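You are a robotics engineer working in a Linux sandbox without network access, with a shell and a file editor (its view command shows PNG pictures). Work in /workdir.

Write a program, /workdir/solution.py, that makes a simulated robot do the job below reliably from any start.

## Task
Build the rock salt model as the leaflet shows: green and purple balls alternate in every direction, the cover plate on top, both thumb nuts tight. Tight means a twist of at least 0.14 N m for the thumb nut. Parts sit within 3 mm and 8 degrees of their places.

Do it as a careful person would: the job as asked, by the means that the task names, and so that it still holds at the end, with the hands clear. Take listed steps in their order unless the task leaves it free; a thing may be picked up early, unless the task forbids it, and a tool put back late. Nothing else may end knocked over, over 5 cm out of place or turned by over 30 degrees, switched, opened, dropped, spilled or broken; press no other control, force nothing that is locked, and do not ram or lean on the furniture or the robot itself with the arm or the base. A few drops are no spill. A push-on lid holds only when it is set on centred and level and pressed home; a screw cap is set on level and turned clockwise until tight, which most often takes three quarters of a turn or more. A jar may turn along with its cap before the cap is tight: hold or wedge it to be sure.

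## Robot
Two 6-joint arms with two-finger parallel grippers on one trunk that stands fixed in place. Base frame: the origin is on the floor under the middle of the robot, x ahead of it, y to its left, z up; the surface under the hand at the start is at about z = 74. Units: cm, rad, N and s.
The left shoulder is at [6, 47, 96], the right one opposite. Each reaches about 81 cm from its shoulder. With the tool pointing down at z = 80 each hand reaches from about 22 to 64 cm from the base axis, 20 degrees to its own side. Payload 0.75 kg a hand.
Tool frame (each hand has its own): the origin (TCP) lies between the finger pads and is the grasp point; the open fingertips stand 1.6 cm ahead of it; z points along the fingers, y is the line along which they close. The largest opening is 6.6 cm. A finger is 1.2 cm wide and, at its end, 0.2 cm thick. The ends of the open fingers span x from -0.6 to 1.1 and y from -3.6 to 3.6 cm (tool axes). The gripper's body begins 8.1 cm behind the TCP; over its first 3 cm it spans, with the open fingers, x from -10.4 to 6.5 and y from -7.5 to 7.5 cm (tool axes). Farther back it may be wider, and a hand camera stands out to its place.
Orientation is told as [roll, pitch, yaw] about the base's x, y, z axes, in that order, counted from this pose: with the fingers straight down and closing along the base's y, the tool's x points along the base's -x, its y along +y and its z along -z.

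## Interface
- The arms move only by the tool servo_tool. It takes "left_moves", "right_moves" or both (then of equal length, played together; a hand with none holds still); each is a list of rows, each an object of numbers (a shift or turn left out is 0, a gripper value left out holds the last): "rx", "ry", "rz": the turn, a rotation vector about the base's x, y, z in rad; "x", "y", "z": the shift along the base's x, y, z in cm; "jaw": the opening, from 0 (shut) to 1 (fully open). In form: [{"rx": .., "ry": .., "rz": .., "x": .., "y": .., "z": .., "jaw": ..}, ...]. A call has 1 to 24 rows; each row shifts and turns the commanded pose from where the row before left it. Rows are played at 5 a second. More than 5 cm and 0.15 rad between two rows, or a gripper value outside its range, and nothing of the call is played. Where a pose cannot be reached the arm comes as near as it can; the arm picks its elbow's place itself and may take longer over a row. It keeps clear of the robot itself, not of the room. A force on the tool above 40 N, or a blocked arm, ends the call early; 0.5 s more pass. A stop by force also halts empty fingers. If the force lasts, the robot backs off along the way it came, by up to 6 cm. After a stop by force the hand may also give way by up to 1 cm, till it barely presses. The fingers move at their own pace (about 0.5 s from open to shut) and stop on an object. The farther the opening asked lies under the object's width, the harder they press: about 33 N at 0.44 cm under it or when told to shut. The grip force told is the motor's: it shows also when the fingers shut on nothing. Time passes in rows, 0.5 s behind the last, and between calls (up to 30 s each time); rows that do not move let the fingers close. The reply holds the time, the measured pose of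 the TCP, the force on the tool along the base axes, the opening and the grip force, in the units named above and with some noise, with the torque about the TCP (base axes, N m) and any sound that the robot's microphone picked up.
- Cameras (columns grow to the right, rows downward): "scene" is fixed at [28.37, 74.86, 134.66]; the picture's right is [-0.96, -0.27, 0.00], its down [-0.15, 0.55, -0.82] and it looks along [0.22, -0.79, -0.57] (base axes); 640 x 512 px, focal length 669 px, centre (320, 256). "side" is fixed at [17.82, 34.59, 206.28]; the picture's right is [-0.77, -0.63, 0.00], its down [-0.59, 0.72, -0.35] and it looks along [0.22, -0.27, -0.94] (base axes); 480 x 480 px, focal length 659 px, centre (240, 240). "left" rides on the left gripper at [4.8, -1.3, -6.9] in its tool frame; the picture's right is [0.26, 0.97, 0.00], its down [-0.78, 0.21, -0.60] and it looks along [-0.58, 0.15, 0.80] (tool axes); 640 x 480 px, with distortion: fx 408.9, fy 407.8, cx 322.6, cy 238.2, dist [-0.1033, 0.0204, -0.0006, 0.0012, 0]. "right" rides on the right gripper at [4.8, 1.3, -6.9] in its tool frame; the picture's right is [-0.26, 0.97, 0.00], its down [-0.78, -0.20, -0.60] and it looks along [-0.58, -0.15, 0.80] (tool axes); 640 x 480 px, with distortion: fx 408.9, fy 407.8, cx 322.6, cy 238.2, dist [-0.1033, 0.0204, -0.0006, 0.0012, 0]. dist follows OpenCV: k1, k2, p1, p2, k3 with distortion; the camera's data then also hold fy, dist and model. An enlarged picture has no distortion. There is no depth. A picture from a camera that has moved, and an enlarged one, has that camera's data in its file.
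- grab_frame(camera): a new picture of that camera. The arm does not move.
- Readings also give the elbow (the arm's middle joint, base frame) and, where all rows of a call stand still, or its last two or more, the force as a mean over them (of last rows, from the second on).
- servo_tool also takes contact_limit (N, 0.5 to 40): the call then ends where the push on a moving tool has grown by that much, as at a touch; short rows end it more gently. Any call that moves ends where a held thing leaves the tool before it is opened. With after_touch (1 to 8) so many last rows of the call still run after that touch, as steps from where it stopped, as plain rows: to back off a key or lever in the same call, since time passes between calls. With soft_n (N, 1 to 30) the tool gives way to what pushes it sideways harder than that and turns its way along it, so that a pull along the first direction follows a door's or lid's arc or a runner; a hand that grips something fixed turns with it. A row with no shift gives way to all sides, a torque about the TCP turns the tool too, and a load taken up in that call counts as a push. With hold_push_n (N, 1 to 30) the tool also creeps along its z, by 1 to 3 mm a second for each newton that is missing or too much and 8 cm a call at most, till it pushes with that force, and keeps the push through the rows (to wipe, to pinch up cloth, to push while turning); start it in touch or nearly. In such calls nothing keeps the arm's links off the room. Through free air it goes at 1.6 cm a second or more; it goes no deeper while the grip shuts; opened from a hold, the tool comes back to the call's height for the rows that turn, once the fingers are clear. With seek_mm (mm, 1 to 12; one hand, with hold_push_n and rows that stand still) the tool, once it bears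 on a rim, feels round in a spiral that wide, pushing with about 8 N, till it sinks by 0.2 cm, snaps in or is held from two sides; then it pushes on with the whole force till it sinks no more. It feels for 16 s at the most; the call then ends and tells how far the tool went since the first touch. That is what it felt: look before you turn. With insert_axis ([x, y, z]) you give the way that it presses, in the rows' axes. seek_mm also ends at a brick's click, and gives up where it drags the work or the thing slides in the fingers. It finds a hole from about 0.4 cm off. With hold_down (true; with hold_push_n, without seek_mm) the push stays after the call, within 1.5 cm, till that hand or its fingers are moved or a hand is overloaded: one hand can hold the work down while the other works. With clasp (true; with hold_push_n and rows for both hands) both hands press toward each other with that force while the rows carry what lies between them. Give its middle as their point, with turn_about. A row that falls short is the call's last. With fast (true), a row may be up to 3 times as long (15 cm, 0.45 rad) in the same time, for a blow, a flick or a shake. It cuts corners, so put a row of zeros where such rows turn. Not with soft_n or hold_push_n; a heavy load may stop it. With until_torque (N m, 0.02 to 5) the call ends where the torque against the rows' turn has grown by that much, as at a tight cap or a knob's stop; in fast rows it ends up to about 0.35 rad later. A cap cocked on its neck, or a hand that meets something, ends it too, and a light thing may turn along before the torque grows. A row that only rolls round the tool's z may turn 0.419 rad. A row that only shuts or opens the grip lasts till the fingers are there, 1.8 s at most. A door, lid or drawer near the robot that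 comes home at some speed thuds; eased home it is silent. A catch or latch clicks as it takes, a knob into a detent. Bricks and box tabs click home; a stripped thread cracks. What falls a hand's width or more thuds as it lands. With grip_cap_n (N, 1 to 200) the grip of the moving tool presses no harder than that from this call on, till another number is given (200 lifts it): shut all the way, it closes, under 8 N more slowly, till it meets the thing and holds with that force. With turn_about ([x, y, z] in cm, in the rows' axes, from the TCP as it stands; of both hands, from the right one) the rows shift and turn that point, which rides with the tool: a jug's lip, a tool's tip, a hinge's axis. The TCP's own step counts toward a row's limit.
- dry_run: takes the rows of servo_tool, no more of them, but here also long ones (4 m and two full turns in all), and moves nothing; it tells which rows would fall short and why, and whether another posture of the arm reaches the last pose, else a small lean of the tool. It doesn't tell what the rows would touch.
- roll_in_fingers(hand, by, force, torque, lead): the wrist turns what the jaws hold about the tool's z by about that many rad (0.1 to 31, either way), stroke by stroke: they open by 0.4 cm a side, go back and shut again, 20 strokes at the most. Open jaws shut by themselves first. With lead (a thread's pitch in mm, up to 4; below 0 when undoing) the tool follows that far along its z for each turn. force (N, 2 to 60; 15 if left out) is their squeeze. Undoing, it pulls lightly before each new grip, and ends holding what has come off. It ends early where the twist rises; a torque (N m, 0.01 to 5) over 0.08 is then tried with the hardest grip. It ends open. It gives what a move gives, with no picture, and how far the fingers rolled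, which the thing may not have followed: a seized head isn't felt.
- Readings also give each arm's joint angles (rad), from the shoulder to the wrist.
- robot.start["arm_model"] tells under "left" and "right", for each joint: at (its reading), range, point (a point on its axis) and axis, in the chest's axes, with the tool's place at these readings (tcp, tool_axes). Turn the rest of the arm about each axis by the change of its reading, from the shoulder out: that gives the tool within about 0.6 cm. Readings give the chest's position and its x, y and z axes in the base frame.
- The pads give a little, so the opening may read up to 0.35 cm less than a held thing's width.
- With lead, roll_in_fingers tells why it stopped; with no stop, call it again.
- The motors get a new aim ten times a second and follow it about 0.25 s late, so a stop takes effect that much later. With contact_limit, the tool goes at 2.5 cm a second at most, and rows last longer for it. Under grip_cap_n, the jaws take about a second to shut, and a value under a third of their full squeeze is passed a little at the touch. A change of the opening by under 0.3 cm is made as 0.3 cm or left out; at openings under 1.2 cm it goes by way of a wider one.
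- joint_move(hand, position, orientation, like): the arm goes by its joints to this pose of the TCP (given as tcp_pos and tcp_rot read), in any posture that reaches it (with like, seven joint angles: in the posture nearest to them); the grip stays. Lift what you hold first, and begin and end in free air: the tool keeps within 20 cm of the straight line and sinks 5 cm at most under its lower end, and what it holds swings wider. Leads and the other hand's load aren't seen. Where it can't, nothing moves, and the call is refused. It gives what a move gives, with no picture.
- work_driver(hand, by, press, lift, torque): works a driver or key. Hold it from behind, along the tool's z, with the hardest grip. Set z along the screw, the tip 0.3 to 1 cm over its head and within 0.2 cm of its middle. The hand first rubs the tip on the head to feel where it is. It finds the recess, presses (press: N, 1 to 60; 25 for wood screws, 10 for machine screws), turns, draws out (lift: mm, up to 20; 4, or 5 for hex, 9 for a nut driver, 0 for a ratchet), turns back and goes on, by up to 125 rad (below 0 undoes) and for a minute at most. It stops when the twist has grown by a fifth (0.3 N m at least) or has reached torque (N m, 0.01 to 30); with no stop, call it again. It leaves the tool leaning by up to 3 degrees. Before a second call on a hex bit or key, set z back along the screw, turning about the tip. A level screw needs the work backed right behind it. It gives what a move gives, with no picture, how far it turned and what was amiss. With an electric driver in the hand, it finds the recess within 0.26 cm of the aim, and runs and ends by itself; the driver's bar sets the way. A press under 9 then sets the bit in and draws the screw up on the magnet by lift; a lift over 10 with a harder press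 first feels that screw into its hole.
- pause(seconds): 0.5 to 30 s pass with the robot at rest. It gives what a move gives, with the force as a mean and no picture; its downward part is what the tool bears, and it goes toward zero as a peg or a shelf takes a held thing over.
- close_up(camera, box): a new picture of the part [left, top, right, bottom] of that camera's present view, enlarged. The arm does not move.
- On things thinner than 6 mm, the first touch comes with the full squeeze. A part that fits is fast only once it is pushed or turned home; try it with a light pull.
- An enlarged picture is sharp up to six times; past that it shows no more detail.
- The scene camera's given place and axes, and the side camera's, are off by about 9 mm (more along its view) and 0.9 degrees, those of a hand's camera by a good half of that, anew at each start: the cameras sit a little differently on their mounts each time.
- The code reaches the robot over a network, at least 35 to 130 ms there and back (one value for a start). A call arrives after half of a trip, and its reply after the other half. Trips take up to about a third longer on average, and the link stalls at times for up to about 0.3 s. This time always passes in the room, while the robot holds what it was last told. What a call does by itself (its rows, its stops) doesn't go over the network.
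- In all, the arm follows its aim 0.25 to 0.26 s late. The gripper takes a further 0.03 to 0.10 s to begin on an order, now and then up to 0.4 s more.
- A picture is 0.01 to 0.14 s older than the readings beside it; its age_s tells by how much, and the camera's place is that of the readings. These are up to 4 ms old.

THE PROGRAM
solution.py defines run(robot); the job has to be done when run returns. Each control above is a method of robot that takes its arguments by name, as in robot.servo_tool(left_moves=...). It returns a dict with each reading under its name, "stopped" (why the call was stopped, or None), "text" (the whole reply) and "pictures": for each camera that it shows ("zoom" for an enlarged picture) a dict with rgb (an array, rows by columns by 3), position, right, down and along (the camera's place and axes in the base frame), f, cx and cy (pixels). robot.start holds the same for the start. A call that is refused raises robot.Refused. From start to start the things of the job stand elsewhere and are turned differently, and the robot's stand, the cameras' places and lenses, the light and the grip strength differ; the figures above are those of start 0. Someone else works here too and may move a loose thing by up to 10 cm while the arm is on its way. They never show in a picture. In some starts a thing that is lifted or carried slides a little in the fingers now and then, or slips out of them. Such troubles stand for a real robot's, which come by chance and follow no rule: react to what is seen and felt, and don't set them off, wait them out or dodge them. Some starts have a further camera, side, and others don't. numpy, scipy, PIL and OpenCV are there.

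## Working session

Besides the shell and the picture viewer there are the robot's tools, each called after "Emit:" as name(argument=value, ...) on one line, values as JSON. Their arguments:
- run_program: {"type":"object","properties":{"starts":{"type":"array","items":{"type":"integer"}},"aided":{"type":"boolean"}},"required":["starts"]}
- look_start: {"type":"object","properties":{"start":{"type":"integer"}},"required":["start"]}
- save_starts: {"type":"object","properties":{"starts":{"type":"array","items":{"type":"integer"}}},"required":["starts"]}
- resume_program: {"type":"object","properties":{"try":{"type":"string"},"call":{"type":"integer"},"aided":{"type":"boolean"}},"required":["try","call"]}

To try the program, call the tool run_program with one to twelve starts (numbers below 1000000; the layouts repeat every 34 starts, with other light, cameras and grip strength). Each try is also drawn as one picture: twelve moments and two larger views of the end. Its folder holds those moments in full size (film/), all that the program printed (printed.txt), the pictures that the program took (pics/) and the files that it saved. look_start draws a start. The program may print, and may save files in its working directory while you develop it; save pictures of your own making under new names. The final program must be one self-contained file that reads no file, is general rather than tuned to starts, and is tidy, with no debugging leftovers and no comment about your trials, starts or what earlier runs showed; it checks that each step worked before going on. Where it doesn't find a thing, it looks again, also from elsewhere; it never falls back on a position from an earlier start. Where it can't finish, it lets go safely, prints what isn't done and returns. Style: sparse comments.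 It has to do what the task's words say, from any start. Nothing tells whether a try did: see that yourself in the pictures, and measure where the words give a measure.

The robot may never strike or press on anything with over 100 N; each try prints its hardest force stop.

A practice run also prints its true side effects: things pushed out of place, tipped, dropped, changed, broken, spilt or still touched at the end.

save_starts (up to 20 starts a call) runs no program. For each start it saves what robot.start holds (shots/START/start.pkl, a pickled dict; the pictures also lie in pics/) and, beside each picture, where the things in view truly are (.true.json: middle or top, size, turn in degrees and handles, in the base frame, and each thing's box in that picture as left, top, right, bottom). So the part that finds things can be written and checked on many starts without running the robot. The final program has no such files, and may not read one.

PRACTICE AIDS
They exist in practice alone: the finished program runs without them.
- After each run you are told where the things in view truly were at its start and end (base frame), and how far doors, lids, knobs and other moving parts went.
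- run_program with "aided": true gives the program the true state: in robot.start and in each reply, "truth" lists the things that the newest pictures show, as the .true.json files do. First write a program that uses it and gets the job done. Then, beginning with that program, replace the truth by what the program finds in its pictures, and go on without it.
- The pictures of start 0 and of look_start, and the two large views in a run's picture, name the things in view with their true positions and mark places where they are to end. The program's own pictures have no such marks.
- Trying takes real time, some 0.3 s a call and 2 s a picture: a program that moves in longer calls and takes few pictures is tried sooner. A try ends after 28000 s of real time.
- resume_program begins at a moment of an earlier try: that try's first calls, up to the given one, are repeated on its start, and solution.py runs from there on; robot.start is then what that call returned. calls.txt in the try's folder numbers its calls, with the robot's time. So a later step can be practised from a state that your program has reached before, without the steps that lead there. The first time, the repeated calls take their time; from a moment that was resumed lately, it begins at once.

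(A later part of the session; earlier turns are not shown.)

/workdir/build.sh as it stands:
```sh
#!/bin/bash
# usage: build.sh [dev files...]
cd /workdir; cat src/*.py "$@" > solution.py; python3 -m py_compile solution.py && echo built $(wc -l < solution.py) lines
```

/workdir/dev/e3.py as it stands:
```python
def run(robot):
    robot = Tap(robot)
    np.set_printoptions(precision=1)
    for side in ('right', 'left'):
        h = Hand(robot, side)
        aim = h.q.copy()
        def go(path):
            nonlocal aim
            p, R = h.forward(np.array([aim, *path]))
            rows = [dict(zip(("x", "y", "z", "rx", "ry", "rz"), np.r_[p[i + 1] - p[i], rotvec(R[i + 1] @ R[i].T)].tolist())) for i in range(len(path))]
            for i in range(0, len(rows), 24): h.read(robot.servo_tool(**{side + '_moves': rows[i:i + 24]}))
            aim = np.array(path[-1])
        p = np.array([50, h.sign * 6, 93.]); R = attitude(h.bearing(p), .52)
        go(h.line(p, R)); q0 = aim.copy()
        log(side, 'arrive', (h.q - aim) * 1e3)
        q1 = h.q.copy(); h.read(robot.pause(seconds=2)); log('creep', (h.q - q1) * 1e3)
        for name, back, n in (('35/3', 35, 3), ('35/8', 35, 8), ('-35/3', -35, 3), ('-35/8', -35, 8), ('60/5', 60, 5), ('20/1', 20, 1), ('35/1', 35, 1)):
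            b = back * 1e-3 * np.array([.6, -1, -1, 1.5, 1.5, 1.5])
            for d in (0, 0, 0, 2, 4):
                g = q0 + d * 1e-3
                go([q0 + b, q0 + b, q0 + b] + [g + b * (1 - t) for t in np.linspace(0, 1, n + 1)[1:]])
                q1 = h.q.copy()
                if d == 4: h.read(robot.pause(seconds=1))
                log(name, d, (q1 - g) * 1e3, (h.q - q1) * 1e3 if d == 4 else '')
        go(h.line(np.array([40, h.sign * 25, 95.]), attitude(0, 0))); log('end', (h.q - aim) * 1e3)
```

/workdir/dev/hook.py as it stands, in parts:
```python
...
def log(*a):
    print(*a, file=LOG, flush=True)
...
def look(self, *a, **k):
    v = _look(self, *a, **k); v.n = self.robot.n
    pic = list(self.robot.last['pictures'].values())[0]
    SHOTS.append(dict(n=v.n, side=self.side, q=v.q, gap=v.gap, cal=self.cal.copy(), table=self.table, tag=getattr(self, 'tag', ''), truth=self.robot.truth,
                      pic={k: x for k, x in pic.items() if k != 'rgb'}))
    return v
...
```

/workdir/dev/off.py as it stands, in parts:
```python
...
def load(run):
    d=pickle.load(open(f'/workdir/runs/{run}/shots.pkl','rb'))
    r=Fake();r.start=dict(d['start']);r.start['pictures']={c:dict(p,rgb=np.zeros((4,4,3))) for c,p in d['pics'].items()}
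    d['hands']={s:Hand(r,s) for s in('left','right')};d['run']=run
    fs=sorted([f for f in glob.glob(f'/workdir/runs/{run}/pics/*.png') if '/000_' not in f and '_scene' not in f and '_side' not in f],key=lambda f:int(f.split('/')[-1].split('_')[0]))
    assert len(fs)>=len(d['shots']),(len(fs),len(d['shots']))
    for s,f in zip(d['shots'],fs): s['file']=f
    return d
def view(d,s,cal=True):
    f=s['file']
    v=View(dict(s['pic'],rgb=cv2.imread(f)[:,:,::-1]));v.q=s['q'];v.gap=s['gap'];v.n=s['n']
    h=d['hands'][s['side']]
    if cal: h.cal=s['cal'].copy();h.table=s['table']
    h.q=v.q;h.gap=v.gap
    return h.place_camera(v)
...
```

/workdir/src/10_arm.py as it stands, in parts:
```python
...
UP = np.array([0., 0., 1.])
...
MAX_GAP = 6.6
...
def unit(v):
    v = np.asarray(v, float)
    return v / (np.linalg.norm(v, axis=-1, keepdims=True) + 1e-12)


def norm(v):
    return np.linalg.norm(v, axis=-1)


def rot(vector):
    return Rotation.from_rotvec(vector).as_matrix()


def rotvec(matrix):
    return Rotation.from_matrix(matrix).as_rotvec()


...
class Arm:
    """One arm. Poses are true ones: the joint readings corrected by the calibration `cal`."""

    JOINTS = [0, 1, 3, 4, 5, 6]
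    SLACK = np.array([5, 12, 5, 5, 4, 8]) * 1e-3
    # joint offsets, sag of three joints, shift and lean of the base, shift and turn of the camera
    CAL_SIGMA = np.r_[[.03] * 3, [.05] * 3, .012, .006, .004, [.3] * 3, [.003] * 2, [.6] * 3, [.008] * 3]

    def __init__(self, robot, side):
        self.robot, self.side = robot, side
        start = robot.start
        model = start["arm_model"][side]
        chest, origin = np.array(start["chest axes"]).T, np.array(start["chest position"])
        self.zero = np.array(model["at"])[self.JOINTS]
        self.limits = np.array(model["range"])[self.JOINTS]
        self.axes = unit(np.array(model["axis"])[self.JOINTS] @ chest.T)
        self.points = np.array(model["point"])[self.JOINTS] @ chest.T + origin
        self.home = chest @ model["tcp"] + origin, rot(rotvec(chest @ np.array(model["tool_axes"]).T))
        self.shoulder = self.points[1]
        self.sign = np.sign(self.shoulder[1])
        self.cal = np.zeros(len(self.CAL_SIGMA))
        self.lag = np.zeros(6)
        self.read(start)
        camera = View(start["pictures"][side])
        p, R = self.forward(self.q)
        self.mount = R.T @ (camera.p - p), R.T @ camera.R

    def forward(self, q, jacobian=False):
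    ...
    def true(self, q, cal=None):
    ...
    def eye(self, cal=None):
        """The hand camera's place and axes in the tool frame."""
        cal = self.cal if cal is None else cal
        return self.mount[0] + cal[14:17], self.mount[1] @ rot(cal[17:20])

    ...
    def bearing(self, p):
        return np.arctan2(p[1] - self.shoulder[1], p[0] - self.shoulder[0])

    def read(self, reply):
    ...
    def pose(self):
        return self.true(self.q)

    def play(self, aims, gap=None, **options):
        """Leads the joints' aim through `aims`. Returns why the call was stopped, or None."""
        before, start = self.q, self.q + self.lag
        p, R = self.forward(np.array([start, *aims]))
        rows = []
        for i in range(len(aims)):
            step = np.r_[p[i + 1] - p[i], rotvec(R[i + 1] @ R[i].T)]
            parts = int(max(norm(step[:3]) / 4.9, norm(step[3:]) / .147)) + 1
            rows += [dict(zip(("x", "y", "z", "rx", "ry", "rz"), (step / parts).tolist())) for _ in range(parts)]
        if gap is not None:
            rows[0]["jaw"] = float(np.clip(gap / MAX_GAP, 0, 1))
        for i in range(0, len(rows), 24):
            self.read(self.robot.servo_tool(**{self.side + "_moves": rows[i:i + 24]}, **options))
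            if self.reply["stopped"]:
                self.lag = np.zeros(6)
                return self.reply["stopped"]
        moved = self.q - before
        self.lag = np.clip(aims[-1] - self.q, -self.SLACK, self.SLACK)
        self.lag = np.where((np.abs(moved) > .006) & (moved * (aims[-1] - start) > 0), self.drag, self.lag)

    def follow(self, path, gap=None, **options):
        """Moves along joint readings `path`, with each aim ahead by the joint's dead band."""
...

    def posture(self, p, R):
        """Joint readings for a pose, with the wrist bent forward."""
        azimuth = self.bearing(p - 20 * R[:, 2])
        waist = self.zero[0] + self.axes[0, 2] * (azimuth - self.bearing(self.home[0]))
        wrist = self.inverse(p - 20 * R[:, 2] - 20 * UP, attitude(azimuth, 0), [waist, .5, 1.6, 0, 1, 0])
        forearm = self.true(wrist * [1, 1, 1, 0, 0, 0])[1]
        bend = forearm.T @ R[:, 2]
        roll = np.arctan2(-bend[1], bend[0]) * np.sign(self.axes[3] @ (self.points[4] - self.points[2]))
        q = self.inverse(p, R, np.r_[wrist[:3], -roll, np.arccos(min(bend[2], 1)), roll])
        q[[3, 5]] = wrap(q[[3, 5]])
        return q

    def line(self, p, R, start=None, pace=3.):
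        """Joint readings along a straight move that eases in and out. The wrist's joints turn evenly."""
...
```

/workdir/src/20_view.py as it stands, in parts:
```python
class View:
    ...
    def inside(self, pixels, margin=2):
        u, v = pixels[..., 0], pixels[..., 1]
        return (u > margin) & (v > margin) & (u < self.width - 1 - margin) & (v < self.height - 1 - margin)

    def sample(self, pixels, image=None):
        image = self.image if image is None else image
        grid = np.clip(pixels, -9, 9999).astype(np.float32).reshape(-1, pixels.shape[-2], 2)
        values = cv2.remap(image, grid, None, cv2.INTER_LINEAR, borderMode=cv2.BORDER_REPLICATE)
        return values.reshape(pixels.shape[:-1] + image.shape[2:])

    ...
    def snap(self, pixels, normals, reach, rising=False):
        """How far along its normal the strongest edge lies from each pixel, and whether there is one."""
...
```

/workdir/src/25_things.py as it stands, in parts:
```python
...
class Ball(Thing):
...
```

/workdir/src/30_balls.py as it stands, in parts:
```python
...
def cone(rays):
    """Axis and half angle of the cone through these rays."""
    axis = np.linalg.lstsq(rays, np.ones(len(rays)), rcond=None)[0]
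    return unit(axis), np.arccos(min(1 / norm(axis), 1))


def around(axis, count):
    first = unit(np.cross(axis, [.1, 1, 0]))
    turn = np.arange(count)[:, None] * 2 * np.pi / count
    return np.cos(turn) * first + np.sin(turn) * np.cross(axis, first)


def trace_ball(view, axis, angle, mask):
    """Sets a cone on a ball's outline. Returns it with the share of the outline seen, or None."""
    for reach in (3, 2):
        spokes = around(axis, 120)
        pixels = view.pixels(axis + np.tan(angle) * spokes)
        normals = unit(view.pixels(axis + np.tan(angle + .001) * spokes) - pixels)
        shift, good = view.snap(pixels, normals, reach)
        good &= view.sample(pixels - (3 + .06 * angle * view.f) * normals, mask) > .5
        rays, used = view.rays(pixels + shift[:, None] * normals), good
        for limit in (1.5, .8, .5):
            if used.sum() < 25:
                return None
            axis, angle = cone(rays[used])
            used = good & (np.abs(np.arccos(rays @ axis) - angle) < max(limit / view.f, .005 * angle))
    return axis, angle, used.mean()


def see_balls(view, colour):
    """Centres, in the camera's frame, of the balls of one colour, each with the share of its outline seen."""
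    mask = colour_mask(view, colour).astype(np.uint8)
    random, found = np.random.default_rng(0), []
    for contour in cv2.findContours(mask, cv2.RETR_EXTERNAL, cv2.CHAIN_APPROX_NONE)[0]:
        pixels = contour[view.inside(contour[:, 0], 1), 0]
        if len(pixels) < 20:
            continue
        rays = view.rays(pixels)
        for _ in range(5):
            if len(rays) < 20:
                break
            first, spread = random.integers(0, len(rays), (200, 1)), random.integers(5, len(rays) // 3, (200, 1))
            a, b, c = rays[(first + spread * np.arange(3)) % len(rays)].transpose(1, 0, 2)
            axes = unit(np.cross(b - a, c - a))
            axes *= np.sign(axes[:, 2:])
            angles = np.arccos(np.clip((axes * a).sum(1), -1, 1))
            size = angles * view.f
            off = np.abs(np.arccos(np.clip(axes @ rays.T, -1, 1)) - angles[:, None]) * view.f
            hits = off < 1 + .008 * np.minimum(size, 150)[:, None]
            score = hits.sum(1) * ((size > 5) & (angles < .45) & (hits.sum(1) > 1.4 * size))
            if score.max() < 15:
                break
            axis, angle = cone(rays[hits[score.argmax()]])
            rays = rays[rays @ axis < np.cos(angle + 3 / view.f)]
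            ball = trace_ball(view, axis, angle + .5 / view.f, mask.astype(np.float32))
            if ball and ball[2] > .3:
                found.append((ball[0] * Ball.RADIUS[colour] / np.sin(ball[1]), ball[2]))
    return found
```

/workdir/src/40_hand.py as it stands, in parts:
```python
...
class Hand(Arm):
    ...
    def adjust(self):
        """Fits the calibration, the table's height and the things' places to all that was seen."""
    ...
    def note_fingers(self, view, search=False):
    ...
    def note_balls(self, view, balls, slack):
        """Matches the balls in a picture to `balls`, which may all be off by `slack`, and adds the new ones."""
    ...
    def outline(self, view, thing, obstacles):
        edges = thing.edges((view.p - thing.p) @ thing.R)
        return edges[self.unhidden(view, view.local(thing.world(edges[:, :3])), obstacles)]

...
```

Emit:
run_program(starts=[7], aided=true)

```text
start 7: the program ran to its end; ended at 10 s after 13 calls; force stops 0; side effects: none; picture: runs/015_start7/film.png
truly, at the start (base frame, cm): sodium ball middle [50.5, -18.2, 76.3], turned -76.0 degrees; sodium ball middle [45.9, -25.5, 76.3], turned -76.0 degrees; chloride ball middle [51.9, -24.0, 77.2], turned -76.0 degrees; chloride ball middle [49.0, -12.4, 77.2], turned -76.0 degrees; sodium ball middle [43.0, -13.9, 76.3], turned -76.0 degrees; sodium ball middle [55.6, 18.2, 76.3], turned -55.0 degrees; chloride ball middle [44.5, -19.7, 77.2], turned -76.0 degrees; chloride ball middle [52.2, 23.1, 77.2], turned -55.0 degrees; sodium ball middle [50.6, 14.7, 76.3], turned -55.0 degrees; sodium ball middle [47.1, 19.5, 76.3], turned -55.0 degrees; chloride ball middle [48.7, 28.0, 77.2], turned -55.0 degrees; chloride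 ball middle [43.6, 24.4, 77.2], turned -55.0 degrees; cover plate middle [65.7, -14.2, 76.0], turned -84.0 degrees; thumb nut middle [65.0, -7.8, 75.5], turned 96.0 degrees; thumb nut middle [66.4, -20.6, 75.5], turned 96.0 degrees; peg board middle [49.6, 21.3, 75.1], turned -55.0 degrees
truly, at the end (base frame, cm): sodium ball middle [50.5, -18.2, 76.3], turned -76.0 degrees; sodium ball middle [45.9, -25.5, 76.3], turned -76.0 degrees; chloride ball middle [51.9, -24.0, 77.2], turned -76.0 degrees; chloride ball middle [49.0, -12.4, 77.2], turned -76.0 degrees; sodium ball middle [43.0, -13.9, 76.3], turned -76.0 degrees; sodium ball middle [55.6, 18.2, 76.3], turned -55.0 degrees; chloride ball middle [44.5, -19.7, 77.2], turned -76.0 degrees; chloride ball middle [52.2, 23.1, 77.2], turned -55.0 degrees; sodium ball middle [50.6, 14.7, 76.3], turned -55.0 degrees; sodium ball middle [47.1, 19.5, 76.3], turned -55.0 degrees; chloride ball middle [48.7, 28.0, 77.2], turned -55.0 degrees; chloride ball middle [43.6, 24.4, 77.2], turned -55.0 degrees; cover plate middle [65.7, -14.2, 76.0], turned -84.0 degrees; thumb nut middle [65.0, -7.8, 75.5], turned 96.0 degrees; thumb nut middle [66.4, -20.6, 75.5], turned 96.0 degrees; lattice stand middle [51.5, 1.0, 80.9], turned -90.0 degrees
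```

```bash
cd /workdir; cat runs/015_start7/log.txt
```

```text
[49.72, -6.26, 92.12] [0.023, -0.501, 0.745] [0.742, 0.576, 0.0, 1.274, 0.033, 0.792, -0.028] [-0.8  3.1 -6.7  1.7  5.3 -1.4] [-0.6  3.6 -8.   0.4  6.3 -1.8] [ 742.6  572.4 1282.    32.6  785.7  -26.2]
[49.74, -6.25, 92.13] [0.023, -0.501, 0.745] [0.742, 0.576, 0.0, 1.274, 0.033, 0.792, -0.028] [-0.7  3.4 -7.6  1.7  6.2 -1.2] [-0.3  3.2 -7.4  0.4  6.3 -1.5] [ 742.3  572.8 1281.4   32.6  785.7  -26.5]
[49.75, -6.25, 92.13] [0.023, -0.501, 0.745] [0.742, 0.578, 0.0, 1.272, 0.033, 0.792, -0.028] [-0.7  3.6 -7.9  1.8  6.7 -1.4] [-0.2  5.1 -9.2  0.4  6.6 -1.5] [ 742.2  572.9 1281.2   32.6  785.4  -26.5]
[49.76, -6.26, 92.13] [0.023, -0.501, 0.745] [0.742, 0.578, 0.0, 1.272, 0.033, 0.792, -0.028] [-0.7  3.3 -7.1  1.9  6.4 -1.6] [ 0.1  4.9 -8.4  0.3  6.4 -1.3] [ 741.9  573.1 1280.4   32.7  785.6  -26.7]
[49.77, -6.26, 92.13] [0.023, -0.501, 0.745] [0.742, 0.578, 0.0, 1.272, 0.033, 0.792, -0.028] [-0.1  3.6 -7.3  1.4  6.8 -0.7] [ 0.8  4.9 -8.1 -0.3  6.5 -0.3] [ 741.2  573.1 1280.1   33.3  785.5  -27.7]
[49.78, -6.26, 92.13] [0.023, -0.502, 0.745] [0.742, 0.578, 0.0, 1.272, 0.033, 0.792, -0.028] [-0.3  2.9 -5.8  1.7  5.2 -1.2] [ 0.7  4.5 -7.4 -0.1  6.5 -0.5] [ 741.3  573.5 1279.4   33.1  785.5  -27.5]
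```

```bash
cd /workdir; python3 - <<'E'
s=open('dev/e3.py').read()
s=s.replace("for side in ('right', 'left')","for side in ('right',)")
s=s.replace("(('35/3', 35, 3), ('35/8', 35, 8), ('-35/3', -35, 3), ('-35/8', -35, 8), ('60/5', 60, 5), ('20/1', 20, 1), ('35/1', 35, 1))","(('35/3', 35, 3), ('-35/3', -35, 3), ('-35/8', -35, 8), ('25/1', 25, 1))")
s=s.replace("go([q0 + b, q0 + b, q0 + b] +","go([q0 + b / 2, q0 + b, q0 + b, q0 + b] +")
s=s.replace("""                if d == 4: h.read(robot.pause(seconds=1))
                log(name, d, (q1 - g) * 1e3, (h.q - q1) * 1e3 if d == 4 else '')
""","""                raw = np.array(h.reply[side + '_joint angles'])[h.JOINTS]; h.look()
                log(name, d, 'tcp', (q1 - g) * 1e3, 'raw', (raw - g) * 1e3, 'pic', (h.q - g) * 1e3, 'mm', (h.forward(q1)[0] - h.forward(g)[0]) @ rot(UP * h.bearing(p)) * 10)
""").replace("(0, 0, 0, 2, 4)","(0, 0, 0, 3, 6)")
open('dev/e3.py','w').write(s)
E
./build.sh dev/hook.py dev/e3.py
```

```text
built 712 lines
```

Emit:
run_program(starts=[7], aided=true)

```text
start 7: the program ran to its end; ended at 52 s after 43 calls; force stops 0; side effects: none; picture: runs/016_start7/film.png
truly, at the start (base frame, cm): sodium ball middle [50.5, -18.2, 76.3], turned -76.0 degrees; sodium ball middle [45.9, -25.5, 76.3], turned -76.0 degrees; chloride ball middle [51.9, -24.0, 77.2], turned -76.0 degrees; chloride ball middle [49.0, -12.4, 77.2], turned -76.0 degrees; sodium ball middle [43.0, -13.9, 76.3], turned -76.0 degrees; sodium ball middle [55.6, 18.2, 76.3], turned -55.0 degrees; chloride ball middle [44.5, -19.7, 77.2], turned -76.0 degrees; chloride ball middle [52.2, 23.1, 77.2], turned -55.0 degrees; sodium ball middle [50.6, 14.7, 76.3], turned -55.0 degrees; sodium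 ball middle [47.1, 19.5, 76.3], turned -55.0 degrees; chloride ball middle [48.7, 28.0, 77.2], turned -55.0 degrees; chloride ball middle [43.6, 24.4, 77.2], turned -55.0 degrees; cover plate middle [65.7, -14.2, 76.0], turned -84.0 degrees; thumb nut middle [65.0, -7.8, 75.5], turned 96.0 degrees; thumb nut middle [66.4, -20.6, 75.5], turned 96.0 degrees; peg board middle [49.6, 21.3, 75.1], turned -55.0 degrees
truly, at the end (base frame, cm): sodium ball middle [50.5, -18.2, 76.3], turned -76.0 degrees; sodium ball middle [45.9, -25.5, 76.3], turned -76.0 degrees; chloride ball middle [51.9, -24.0, 77.2], turned -76.0 degrees; chloride ball middle [49.0, -12.4, 77.2], turned -76.0 degrees; sodium ball middle [43.0, -13.9, 76.3], turned -76.0 degrees; sodium ball middle [55.6, 18.2, 76.3], turned -55.0 degrees; chloride ball middle [44.5, -19.7, 77.2], turned -76.0 degrees; chloride ball middle [52.2, 23.1, 77.2], turned -55.0 degrees; sodium ball middle [50.6, 14.7, 76.3], turned -55.0 degrees; sodium ball middle [47.1, 19.5, 76.3], turned -55.0 degrees; chloride ball middle [48.7, 28.0, 77.2], turned -55.0 degrees; chloride ball middle [43.6, 24.4, 77.2], turned -55.0 degrees; cover plate middle [65.7, -14.2, 76.0], turned -84.0 degrees; thumb nut middle [65.0, -7.8, 75.5], turned 96.0 degrees; thumb nut middle [66.4, -20.6, 75.5], turned 96.0 degrees; peg board middle [47.5, -18.9, 75.1], turned -76.0 degrees
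```

```bash
cd /workdir; cat runs/016_start7/log.txt
```

```text
right arrive [ -5.2  -4.6  15.8  35.4   6.2 -29.1]
creep [-0.2  0.5  0.2 -0.3 -5.7  0.8]
35/3 0 tcp [ -3.7  -6.1   7.   31.2   1.4 -20.5] raw [ -2.9  -5.3   6.9  30.   -0.  -20. ] pic [ -3.   -9.7  15.3  28.9  -6.3 -18.7] mm [-1.8  2.2  0.9]
35/3 0 tcp [ -4.3  -1.5  -0.4  29.9   9.1 -21.7] raw [ -4.9  -1.3  -2.1  31.   11.  -23. ] pic [ -4.5  -5.6   8.6  28.1   2.4 -22.1] mm [-1.4  1.7  0.2]
35/3 0 tcp [ -4.3  -4.4   4.3  34.9   5.5 -27.9] raw [ -4.9  -3.3   3.9  35.    6.  -29. ] pic [ -3.8  -6.3  10.3  31.1   0.  -27.5] mm [-1.9  2.4  0.5]
35/3 3 tcp [ -1.9  -6.7   7.5  27.6   4.2 -17. ] raw [ -0.9  -6.3   5.9  28.    4.  -18. ] pic [ -1.5 -10.6  15.1  27.   -2.3 -17.2] mm [-2.4  2.8  0.8]
35/3 6 tcp [ -3.5  -6.7   6.8  33.5   1.1 -25. ] raw [ -3.9  -5.3   4.9  36.    3.  -28. ] pic [ -4.   -9.5  12.9  34.9  -3.7 -27. ] mm [-1.6  2.7  1.4]
-35/3 0 tcp [-10.1  19.5  22.7  31.2   2.3 -34.1] raw [ -9.9  19.7  20.9  33.    2.  -36. ] pic [-10.5  15.4  29.5  32.1  -4.5 -34.9] mm [ -7.   -1.5 -20.5]
-35/3 0 tcp [-10.   24.5  16.6  27.2   2.2 -29.5] raw [ -9.9  26.7  13.9  28.    4.  -29. ] pic [ -9.8  21.4  22.5  26.4  -2.3 -28.5] mm [ -5.7  -2.1 -21.2]
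-35/3 0 tcp [-11.6  23.9  14.2  30.5   8.4 -36.7] raw [-11.9  24.7  11.9  31.    7.  -37. ] pic [-11.8  20.5  21.7  30.7   1.6 -37.1] mm [ -6.1  -2.5 -20.5]
-35/3 3 tcp [-10.7  19.8  26.9  29.6  -6.3 -36.2] raw [ -8.9  21.7  24.9  27.   -6.  -33. ] pic [ -9.5  17.3  31.6  26.7 -11.1 -32.3] mm [ -6.8  -2.2 -21.4]
-35/3 6 tcp [ -9.2  22.2  20.5  24.6  -1.4 -29.1] raw [ -8.9  23.7  18.9  24.   -0.  -29. ] pic [ -8.9  18.9  26.   23.4  -5.4 -27.4] mm [ -6.2  -2.  -20.8]
-35/8 0 tcp [-10.6  20.7  21.9  23.1   0.7 -30.7] raw [ -9.9  21.7  20.9  23.   -0.  -30. ] pic [-10.3  17.7  26.8  24.1  -3.3 -29.9] mm [ -6.6  -3.  -20.8]
-35/8 0 tcp [-10.6  21.4  20.3  26.2  -1.3 -31.1] raw [ -9.9  21.7  18.9  28.   -1.  -32. ] pic [-10.5  17.5  27.   26.2  -6.6 -30.2] mm [ -5.9  -2.6 -20.4]
-35/8 0 tcp [ -9.9  20.7  21.8  22.8  -0.2 -28.1] raw [ -9.9  21.7  18.9  24.    2.  -29. ] pic [ -9.9  17.3  27.2  23.4  -4.3 -28.3] mm [ -6.4  -2.6 -20.7]
-35/8 3 tcp [-10.8  21.8  22.1  27.9  -0.4 -36.7] raw [-10.9  23.7  19.9  28.    1.  -37. ] pic [-10.4  18.8  27.6  27.8  -4.5 -35.9] mm [ -6.6  -2.4 -21.3]
-35/8 6 tcp [-11.   20.   22.1  27.3  -3.6 -38.9] raw [-10.9  20.7  19.9  27.   -2.  -38. ] pic [-10.5  16.9  28.7  27.   -9.3 -37.1] mm [ -6.1  -2.6 -19.9]
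25/1 0 tcp [ -3.7  -0.9   2.1  32.4   8.  -21.2] raw [ -2.9   0.7  -0.1  33.    9.  -22. ] pic [ -4.1  -3.5   7.9  30.9   2.4 -21. ] mm [-1.9  2.4 -1. ]
25/1 0 tcp [ -4.2  -1.9   5.3  34.2   6.8 -21.1] raw [ -4.9  -1.3   3.9  35.    7.  -23. ] pic [ -4.9  -4.5  11.5  34.4   0.3 -23. ] mm [-2.4  2.4 -1.5]
25/1 0 tcp [ -4.3  -1.3   1.9  36.9   6.9 -28.4] raw [ -4.9  -1.3  -0.1  38.    7.  -29. ] pic [ -5.1  -5.5  10.6  36.1  -0.7 -28.3] mm [-1.6  2.7 -0.5]
25/1 3 tcp [ -5.9  -4.6   4.4  41.4   3.8 -33.6] raw [ -5.9  -4.3   1.9  39.    6.  -32. ] pic [ -5.8  -8.8  12.4  38.8  -2.1 -32. ] mm [-1.5  2.4  0.9]
25/1 6 tcp [ -3.3  -4.8   3.5  34.    4.3 -22.5] raw [ -3.9  -4.3   2.9  36.    5.  -24. ] pic [ -3.   -7.9  11.4  32.9  -1.1 -23.3] mm [-1.4  2.9  1.2]
end [ -3.9   7.9   2.8  12.3  -5.2 -17.8]
```

```bash
cd /workdir; python3 - <<'E'
s=open('src/10_arm.py').read()
a=s.index('    def play(self');b=s.index('    def posture(self')
s=s[:a]+'''    def follow(self, path, gap=None, hold=False, **options):
        """Moves along the joint readings `path`, each aim ahead by its joint's dead band. Returns why it stopped."""
        aims, last = [self.q + self.drag], self.q
        for q in path:
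            moves = (np.abs(q - last) > 1.5e-3) & (not hold)
            self.drag = np.where(moves, np.sign(q - last) * self.SLACK, self.drag)
            last = np.where(moves, q, last)
            aims.append(q + self.drag)
        p, R = self.forward(np.array(aims))
        rows = []
        for i in range(len(path)):
            step = np.r_[p[i + 1] - p[i], rotvec(R[i + 1] @ R[i].T)]
            parts = int(max(norm(step[:3]) / 4.9, norm(step[3:]) / .147)) + 1
            rows += [dict(zip(("x", "y", "z", "rx", "ry", "rz"), (step / parts).tolist())) for _ in range(parts)]
        if gap is not None:
            rows[0]["jaw"] = float(np.clip(gap / MAX_GAP, 0, 1))
        for i in range(0, len(rows), 24):
            self.read(self.robot.servo_tool(**{self.side + "_moves": rows[i:i + 24]}, **options))
            if self.reply["stopped"]:
                self.drag = np.zeros(6)
                return self.reply["stopped"]

    def jaws(self, gap, force=None):
        options = {"grip_cap_n": force} if force else {}
        rows = [{"jaw": float(np.clip(gap / MAX_GAP, 0, 1))}]
        self.read(self.robot.servo_tool(**{self.side + "_moves": rows}, **options))

'''+s[b:]
s+='''
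    def line_up(self, grip, goal, R, tolerance, tries=6):
        """Brings the tool's point `grip` to `goal`, every joint arriving the way it goes on when the tool sinks."""
        q = self.posture(goal - R @ grip, R)
        way = np.where(self.posture(goal - R @ grip - UP, R) - q > -1e-3, 1, -1)
        for _ in range(tries):
            self.follow([q - way * self.RUN_UP * share for share in (1, 1, 1, .6, .25, 0)])
            p, axes = self.pose()
            miss = p + axes @ grip - goal
            if norm(miss * [1, 1, .5]) < tolerance:
                break
        return miss

    def sink(self, depth, pace=.5, **options):
        p, R = self.pose()
        return self.follow(self.line(p - UP * depth, R, pace=pace), hold=True, **options)
'''
s=s.replace("SLACK = np.array([5, 12, 5, 5, 4, 8]) * 1e-3\n","SLACK = np.array([3.5, 12, 7, 2, 2, 5]) * 1e-3\n    RUN_UP = np.array([5, 8, 9, 12, 12, 14]) * 1e-3\n").replace("self.lag = np.zeros(6)","self.drag = np.zeros(6)")
open('src/10_arm.py','w').write(s)

s=open('src/30_balls.py').read()
a=s.index('def trace_ball');b=s.index('def see_balls')
s=s[:a]+'''def search_ball(view, axis, angle):
    """The cone near a rough one whose outline shows best."""
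    spokes = around(axis, 48)
    step = max(.016 * angle, .8 / view.f)
    grid = np.mgrid[-7:8, -7:8, -3:11].reshape(3, -1).T * step
    offsets = np.arange(-15, 22) * step
    lines = view.pixels(axis + np.tan(angle + offsets)[:, None, None] * spokes)
    contrast = norm(view.step(lines, unit(lines[-1] - lines[0]), max(1, step * view.f)))
    contrast = np.minimum(contrast, .45) * view.inside(lines)
    shifts = grid[:, :2] @ spokes[[0, 12]]
    index = np.rint((shifts @ spokes.T + grid[:, 2:] - offsets[0]) / step).astype(int)
    best = contrast[index, np.arange(48)].mean(1).argmax()
    return unit(axis + shifts[best]), angle + grid[best, 2]


def trace_ball(view, axis, angle, mask):
    """Sets a cone on a ball's outline. Returns it with the share of the outline seen, or None."""
    for reach in (2.5 + .01 * angle * view.f, 2):
        spokes = around(axis, 120)
        pixels = view.pixels(axis + np.tan(angle) * spokes)
        normals = unit(view.pixels(axis + np.tan(angle + .001) * spokes) - pixels)
        shift, good = view.snap(pixels, normals, reach)
        good &= view.sample(pixels - (2 + .2 * angle * view.f) * normals, mask) > .5
        rays, used = view.rays(pixels + shift[:, None] * normals), good
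        for limit in (1.5, .9, .6):
            if used.sum() < 25:
                return None
            axis, angle = cone(rays[used])
            used = good & (np.abs(np.arccos(rays @ axis) - angle) < max(limit / view.f, .006 * angle))
    return axis, angle, used.mean()


'''+s[b:]
s=s.replace("""            rays = rays[rays @ axis < np.cos(angle + 3 / view.f)]
            ball = trace_ball(view, axis, angle + .5 / view.f, mask.astype(np.float32))
            if ball and ball[2] > .3:
""","""            rays = rays[rays @ axis < np.cos(angle + 3 / view.f)]
            ball = trace_ball(view, *search_ball(view, axis, angle), mask.astype(np.float32))
            if ball and ball[2] > .3 and all(unit(other) @ ball[0] < np.cos(.3 * ball[1]) for other, _ in found):
""")
open('src/30_balls.py','w').write(s)
E
cat > dev/o9.py <<'E'
exec(open('/workdir/dev/off.py').read())
import collections
ST=collections.defaultdict(list);t0=time.time();n=0
for run in('013_start7','013_start9'):
    d=load(run)
    for side in('left','right'):
        h=d['hands'][side];S=[s for s in d['shots'] if s['side']==side];balls=[]
        for s in S:
            if s['tag']=='cal':
                v=view(d,s,False);h.note_fingers(v,not h.seen)
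                if s is not S[0]: h.note_balls(v,balls,4)
                h.adjust()
        for q,t,rows in h.seen:
            if isinstance(t,Ball):
                p,R=h.true(q);e,ax=h.eye();dist=norm(t.p-p-R@e);ST[t.colour].append((409*t.radius/dist,409*t.radius/rows[2,6]))
        for s in S:
            if s['tag'] in('hover','grasp','over','in'):
                v=view(d,s);e,ax=h.eye();n+=1
                F=[(c,ce,sh) for c in Ball.RADIUS for ce,sh in see_balls(v,c)]
                if s['tag']!='hover': F=[f for f in F if norm(e+ax@f[1]-[.3,0,.7])<1.3]
                else: F=sorted(F,key=lambda f:norm(f[1]))[:1]
                print(s['tag'][:2],*['%s %s %.2f'%(c[0],(e+ax@ce) if s['tag']!='hover' else '%.2f'%((v.p+v.R@ce)[2]-h.table-Ball(c,UP).rest),sh) for c,ce,sh in F],end='\n' if s['tag']=='in' else ' | ')
print();print((time.time()-t0)/n)
for c,a in ST.items():
    a=np.array(a);print(c,len(a),np.polyfit(a[:,0],a[:,1]-a[:,0],1)*100,np.mean(a[:,1]-a[:,0]),np.std(a[:,1]-a[:,0]),a[:,0].mean())
E
python3 dev/o9.py
```

```text
ho g -0.10 0.61 | gr p [0.35 0.07 0.84] 0.87 | gr p [0.33 0.01 0.82] 0.92 | ov p [0.33 0.01 0.83] 0.82 | ov p [0.33 0.01 0.83] 0.81 | in p [0.33 0.01 0.82] 0.83
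ho g -0.06 0.78 | gr g [0.17 0.02 0.42] 0.83 | gr g [ 0.29 -0.01  0.38] 0.84 | ov g [ 0.29 -0.    0.41] 0.83 | ov g [ 0.29 -0.    0.42] 0.78 | in g [ 0.3  -0.01  0.4 ] 0.90
ho p -0.00 0.81 | gr p [ 0.26 -0.1   0.83] 0.64 | gr p [0.28 0.01 0.82] 0.67 | ov p [0.28 0.01 0.82] 0.94 | ov p [0.28 0.01 0.82] 0.93 | in p [0.28 0.01 0.82] 0.93
ho g -0.04 0.78 | gr g [0.38 0.06 0.61] 0.74 | gr g [0.43 0.   0.6 ] 0.63 | ov g [0.47 0.01 0.71] 0.76 | ov g [0.47 0.01 0.71] 0.72 | in g [0.47 0.01 0.7 ] 0.84
ho g -0.08 0.68 | gr p [0.26 0.01 0.93] 0.72 | gr p [0.43 0.01 0.9 ] 0.68 | ov p [0.42 0.01 0.91] 0.81 | ov p [0.42 0.01 0.91] 0.80 | in p [0.41 0.01 0.92] 0.82
ho g -0.21 0.33 | gr p [0.22 0.01 0.98] 0.51 | gr p [ 0.28 -0.01  0.84] 0.41 | ov p [ 0.27 -0.02  0.87] 0.81 | ov p [ 0.27 -0.02  0.87] 0.85 | in p [ 0.27 -0.02  0.86] 0.84
ho g -0.20 0.85 | gr g [0.24 0.06 0.54] 0.64 | gr g [ 0.25 -0.01  0.5 ] 0.76 | ov g [ 0.23 -0.03  0.57] 0.62 | ov g [ 0.22 -0.04  0.57] 0.65 | in g [ 0.22 -0.03  0.56] 0.66
ho p -0.04 0.87 | gr p [0.16 0.04 0.97] 0.58 | gr p [ 0.08 -0.01  0.83] 0.52 | ov p [ 0.08 -0.02  0.87] 0.72 | ov p [ 0.08 -0.02  0.87] 0.75 | in p [ 0.08 -0.02  0.87] 0.71
ho g -0.15 0.68 | gr g [ 0.17 -0.04  0.6 ] 0.38 | gr g [ 0.39 -0.04  0.5 ] 0.32 | ov g [ 0.39 -0.04  0.5 ] 0.73 | ov g [ 0.39 -0.04  0.5 ] 0.73 | in g [ 0.39 -0.04  0.5 ] 0.75
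ho g -0.09 0.38 | ho p 0.02 0.93 | gr p [ 0.28 -0.14  0.76] 0.90 | gr p [ 0.33 -0.01  0.74] 0.93 | ov p [ 0.31 -0.    0.77] 0.91 | ov p [ 0.32 -0.    0.76] 0.85 | in p [ 0.32 -0.01  0.75] 0.87
ho g -0.07 0.86 | gr g [0.32 0.03 0.43] 0.79 | gr g [ 0.36 -0.02  0.4 ] 0.78 | ov g [ 0.36 -0.01  0.41] 0.89 | ov g [ 0.36 -0.01  0.41] 0.82 | in g [ 0.36 -0.01  0.42] 0.84
ho p 0.02 0.97 | gr p [0.11 0.06 0.86] 0.68 | gr p [ 0.28 -0.    0.9 ] 0.65 | ov p [0.27 0.   0.93] 0.90 | ov p [ 0.27 -0.    0.92] 0.91 | in p [0.27 0.   0.92] 0.93
ho g -0.02 0.91 | ho g -0.10 0.46 | gr p [ 0.29 -0.11  1.03] 0.62 | gr p [0.25 0.   0.92] 0.57 | ov p [ 0.25 -0.01  0.93] 0.93 | ov p [ 0.25 -0.    0.93] 0.97 | in p [ 0.25 -0.    0.93] 0.95
ho g -0.07 0.82 | gr g [0.29 0.03 0.63] 0.88 | gr g [ 0.31 -0.01  0.61] 0.79 | ov g [ 0.32 -0.01  0.62] 0.78 | ov g [ 0.31 -0.01  0.62] 0.82 | in g [ 0.31 -0.01  0.6 ] 0.82
ho p -0.04 0.88 | gr p [0.27 0.06 1.05] 0.68 | gr p [0.46 0.   0.93] 0.64 | ov p [ 0.46 -0.    0.95] 0.81 | ov p [ 0.46 -0.    0.95] 0.87 | in p [ 0.46 -0.    0.94] 0.79

0.06010152464327605
green 65 [  0.45 -64.43] -0.4768695553482514 0.23190624047541972 37.29507229386178
purple 61 [  1.71 -71.09] -0.3404143635462537 0.18096282512029874 21.61282884579208
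```

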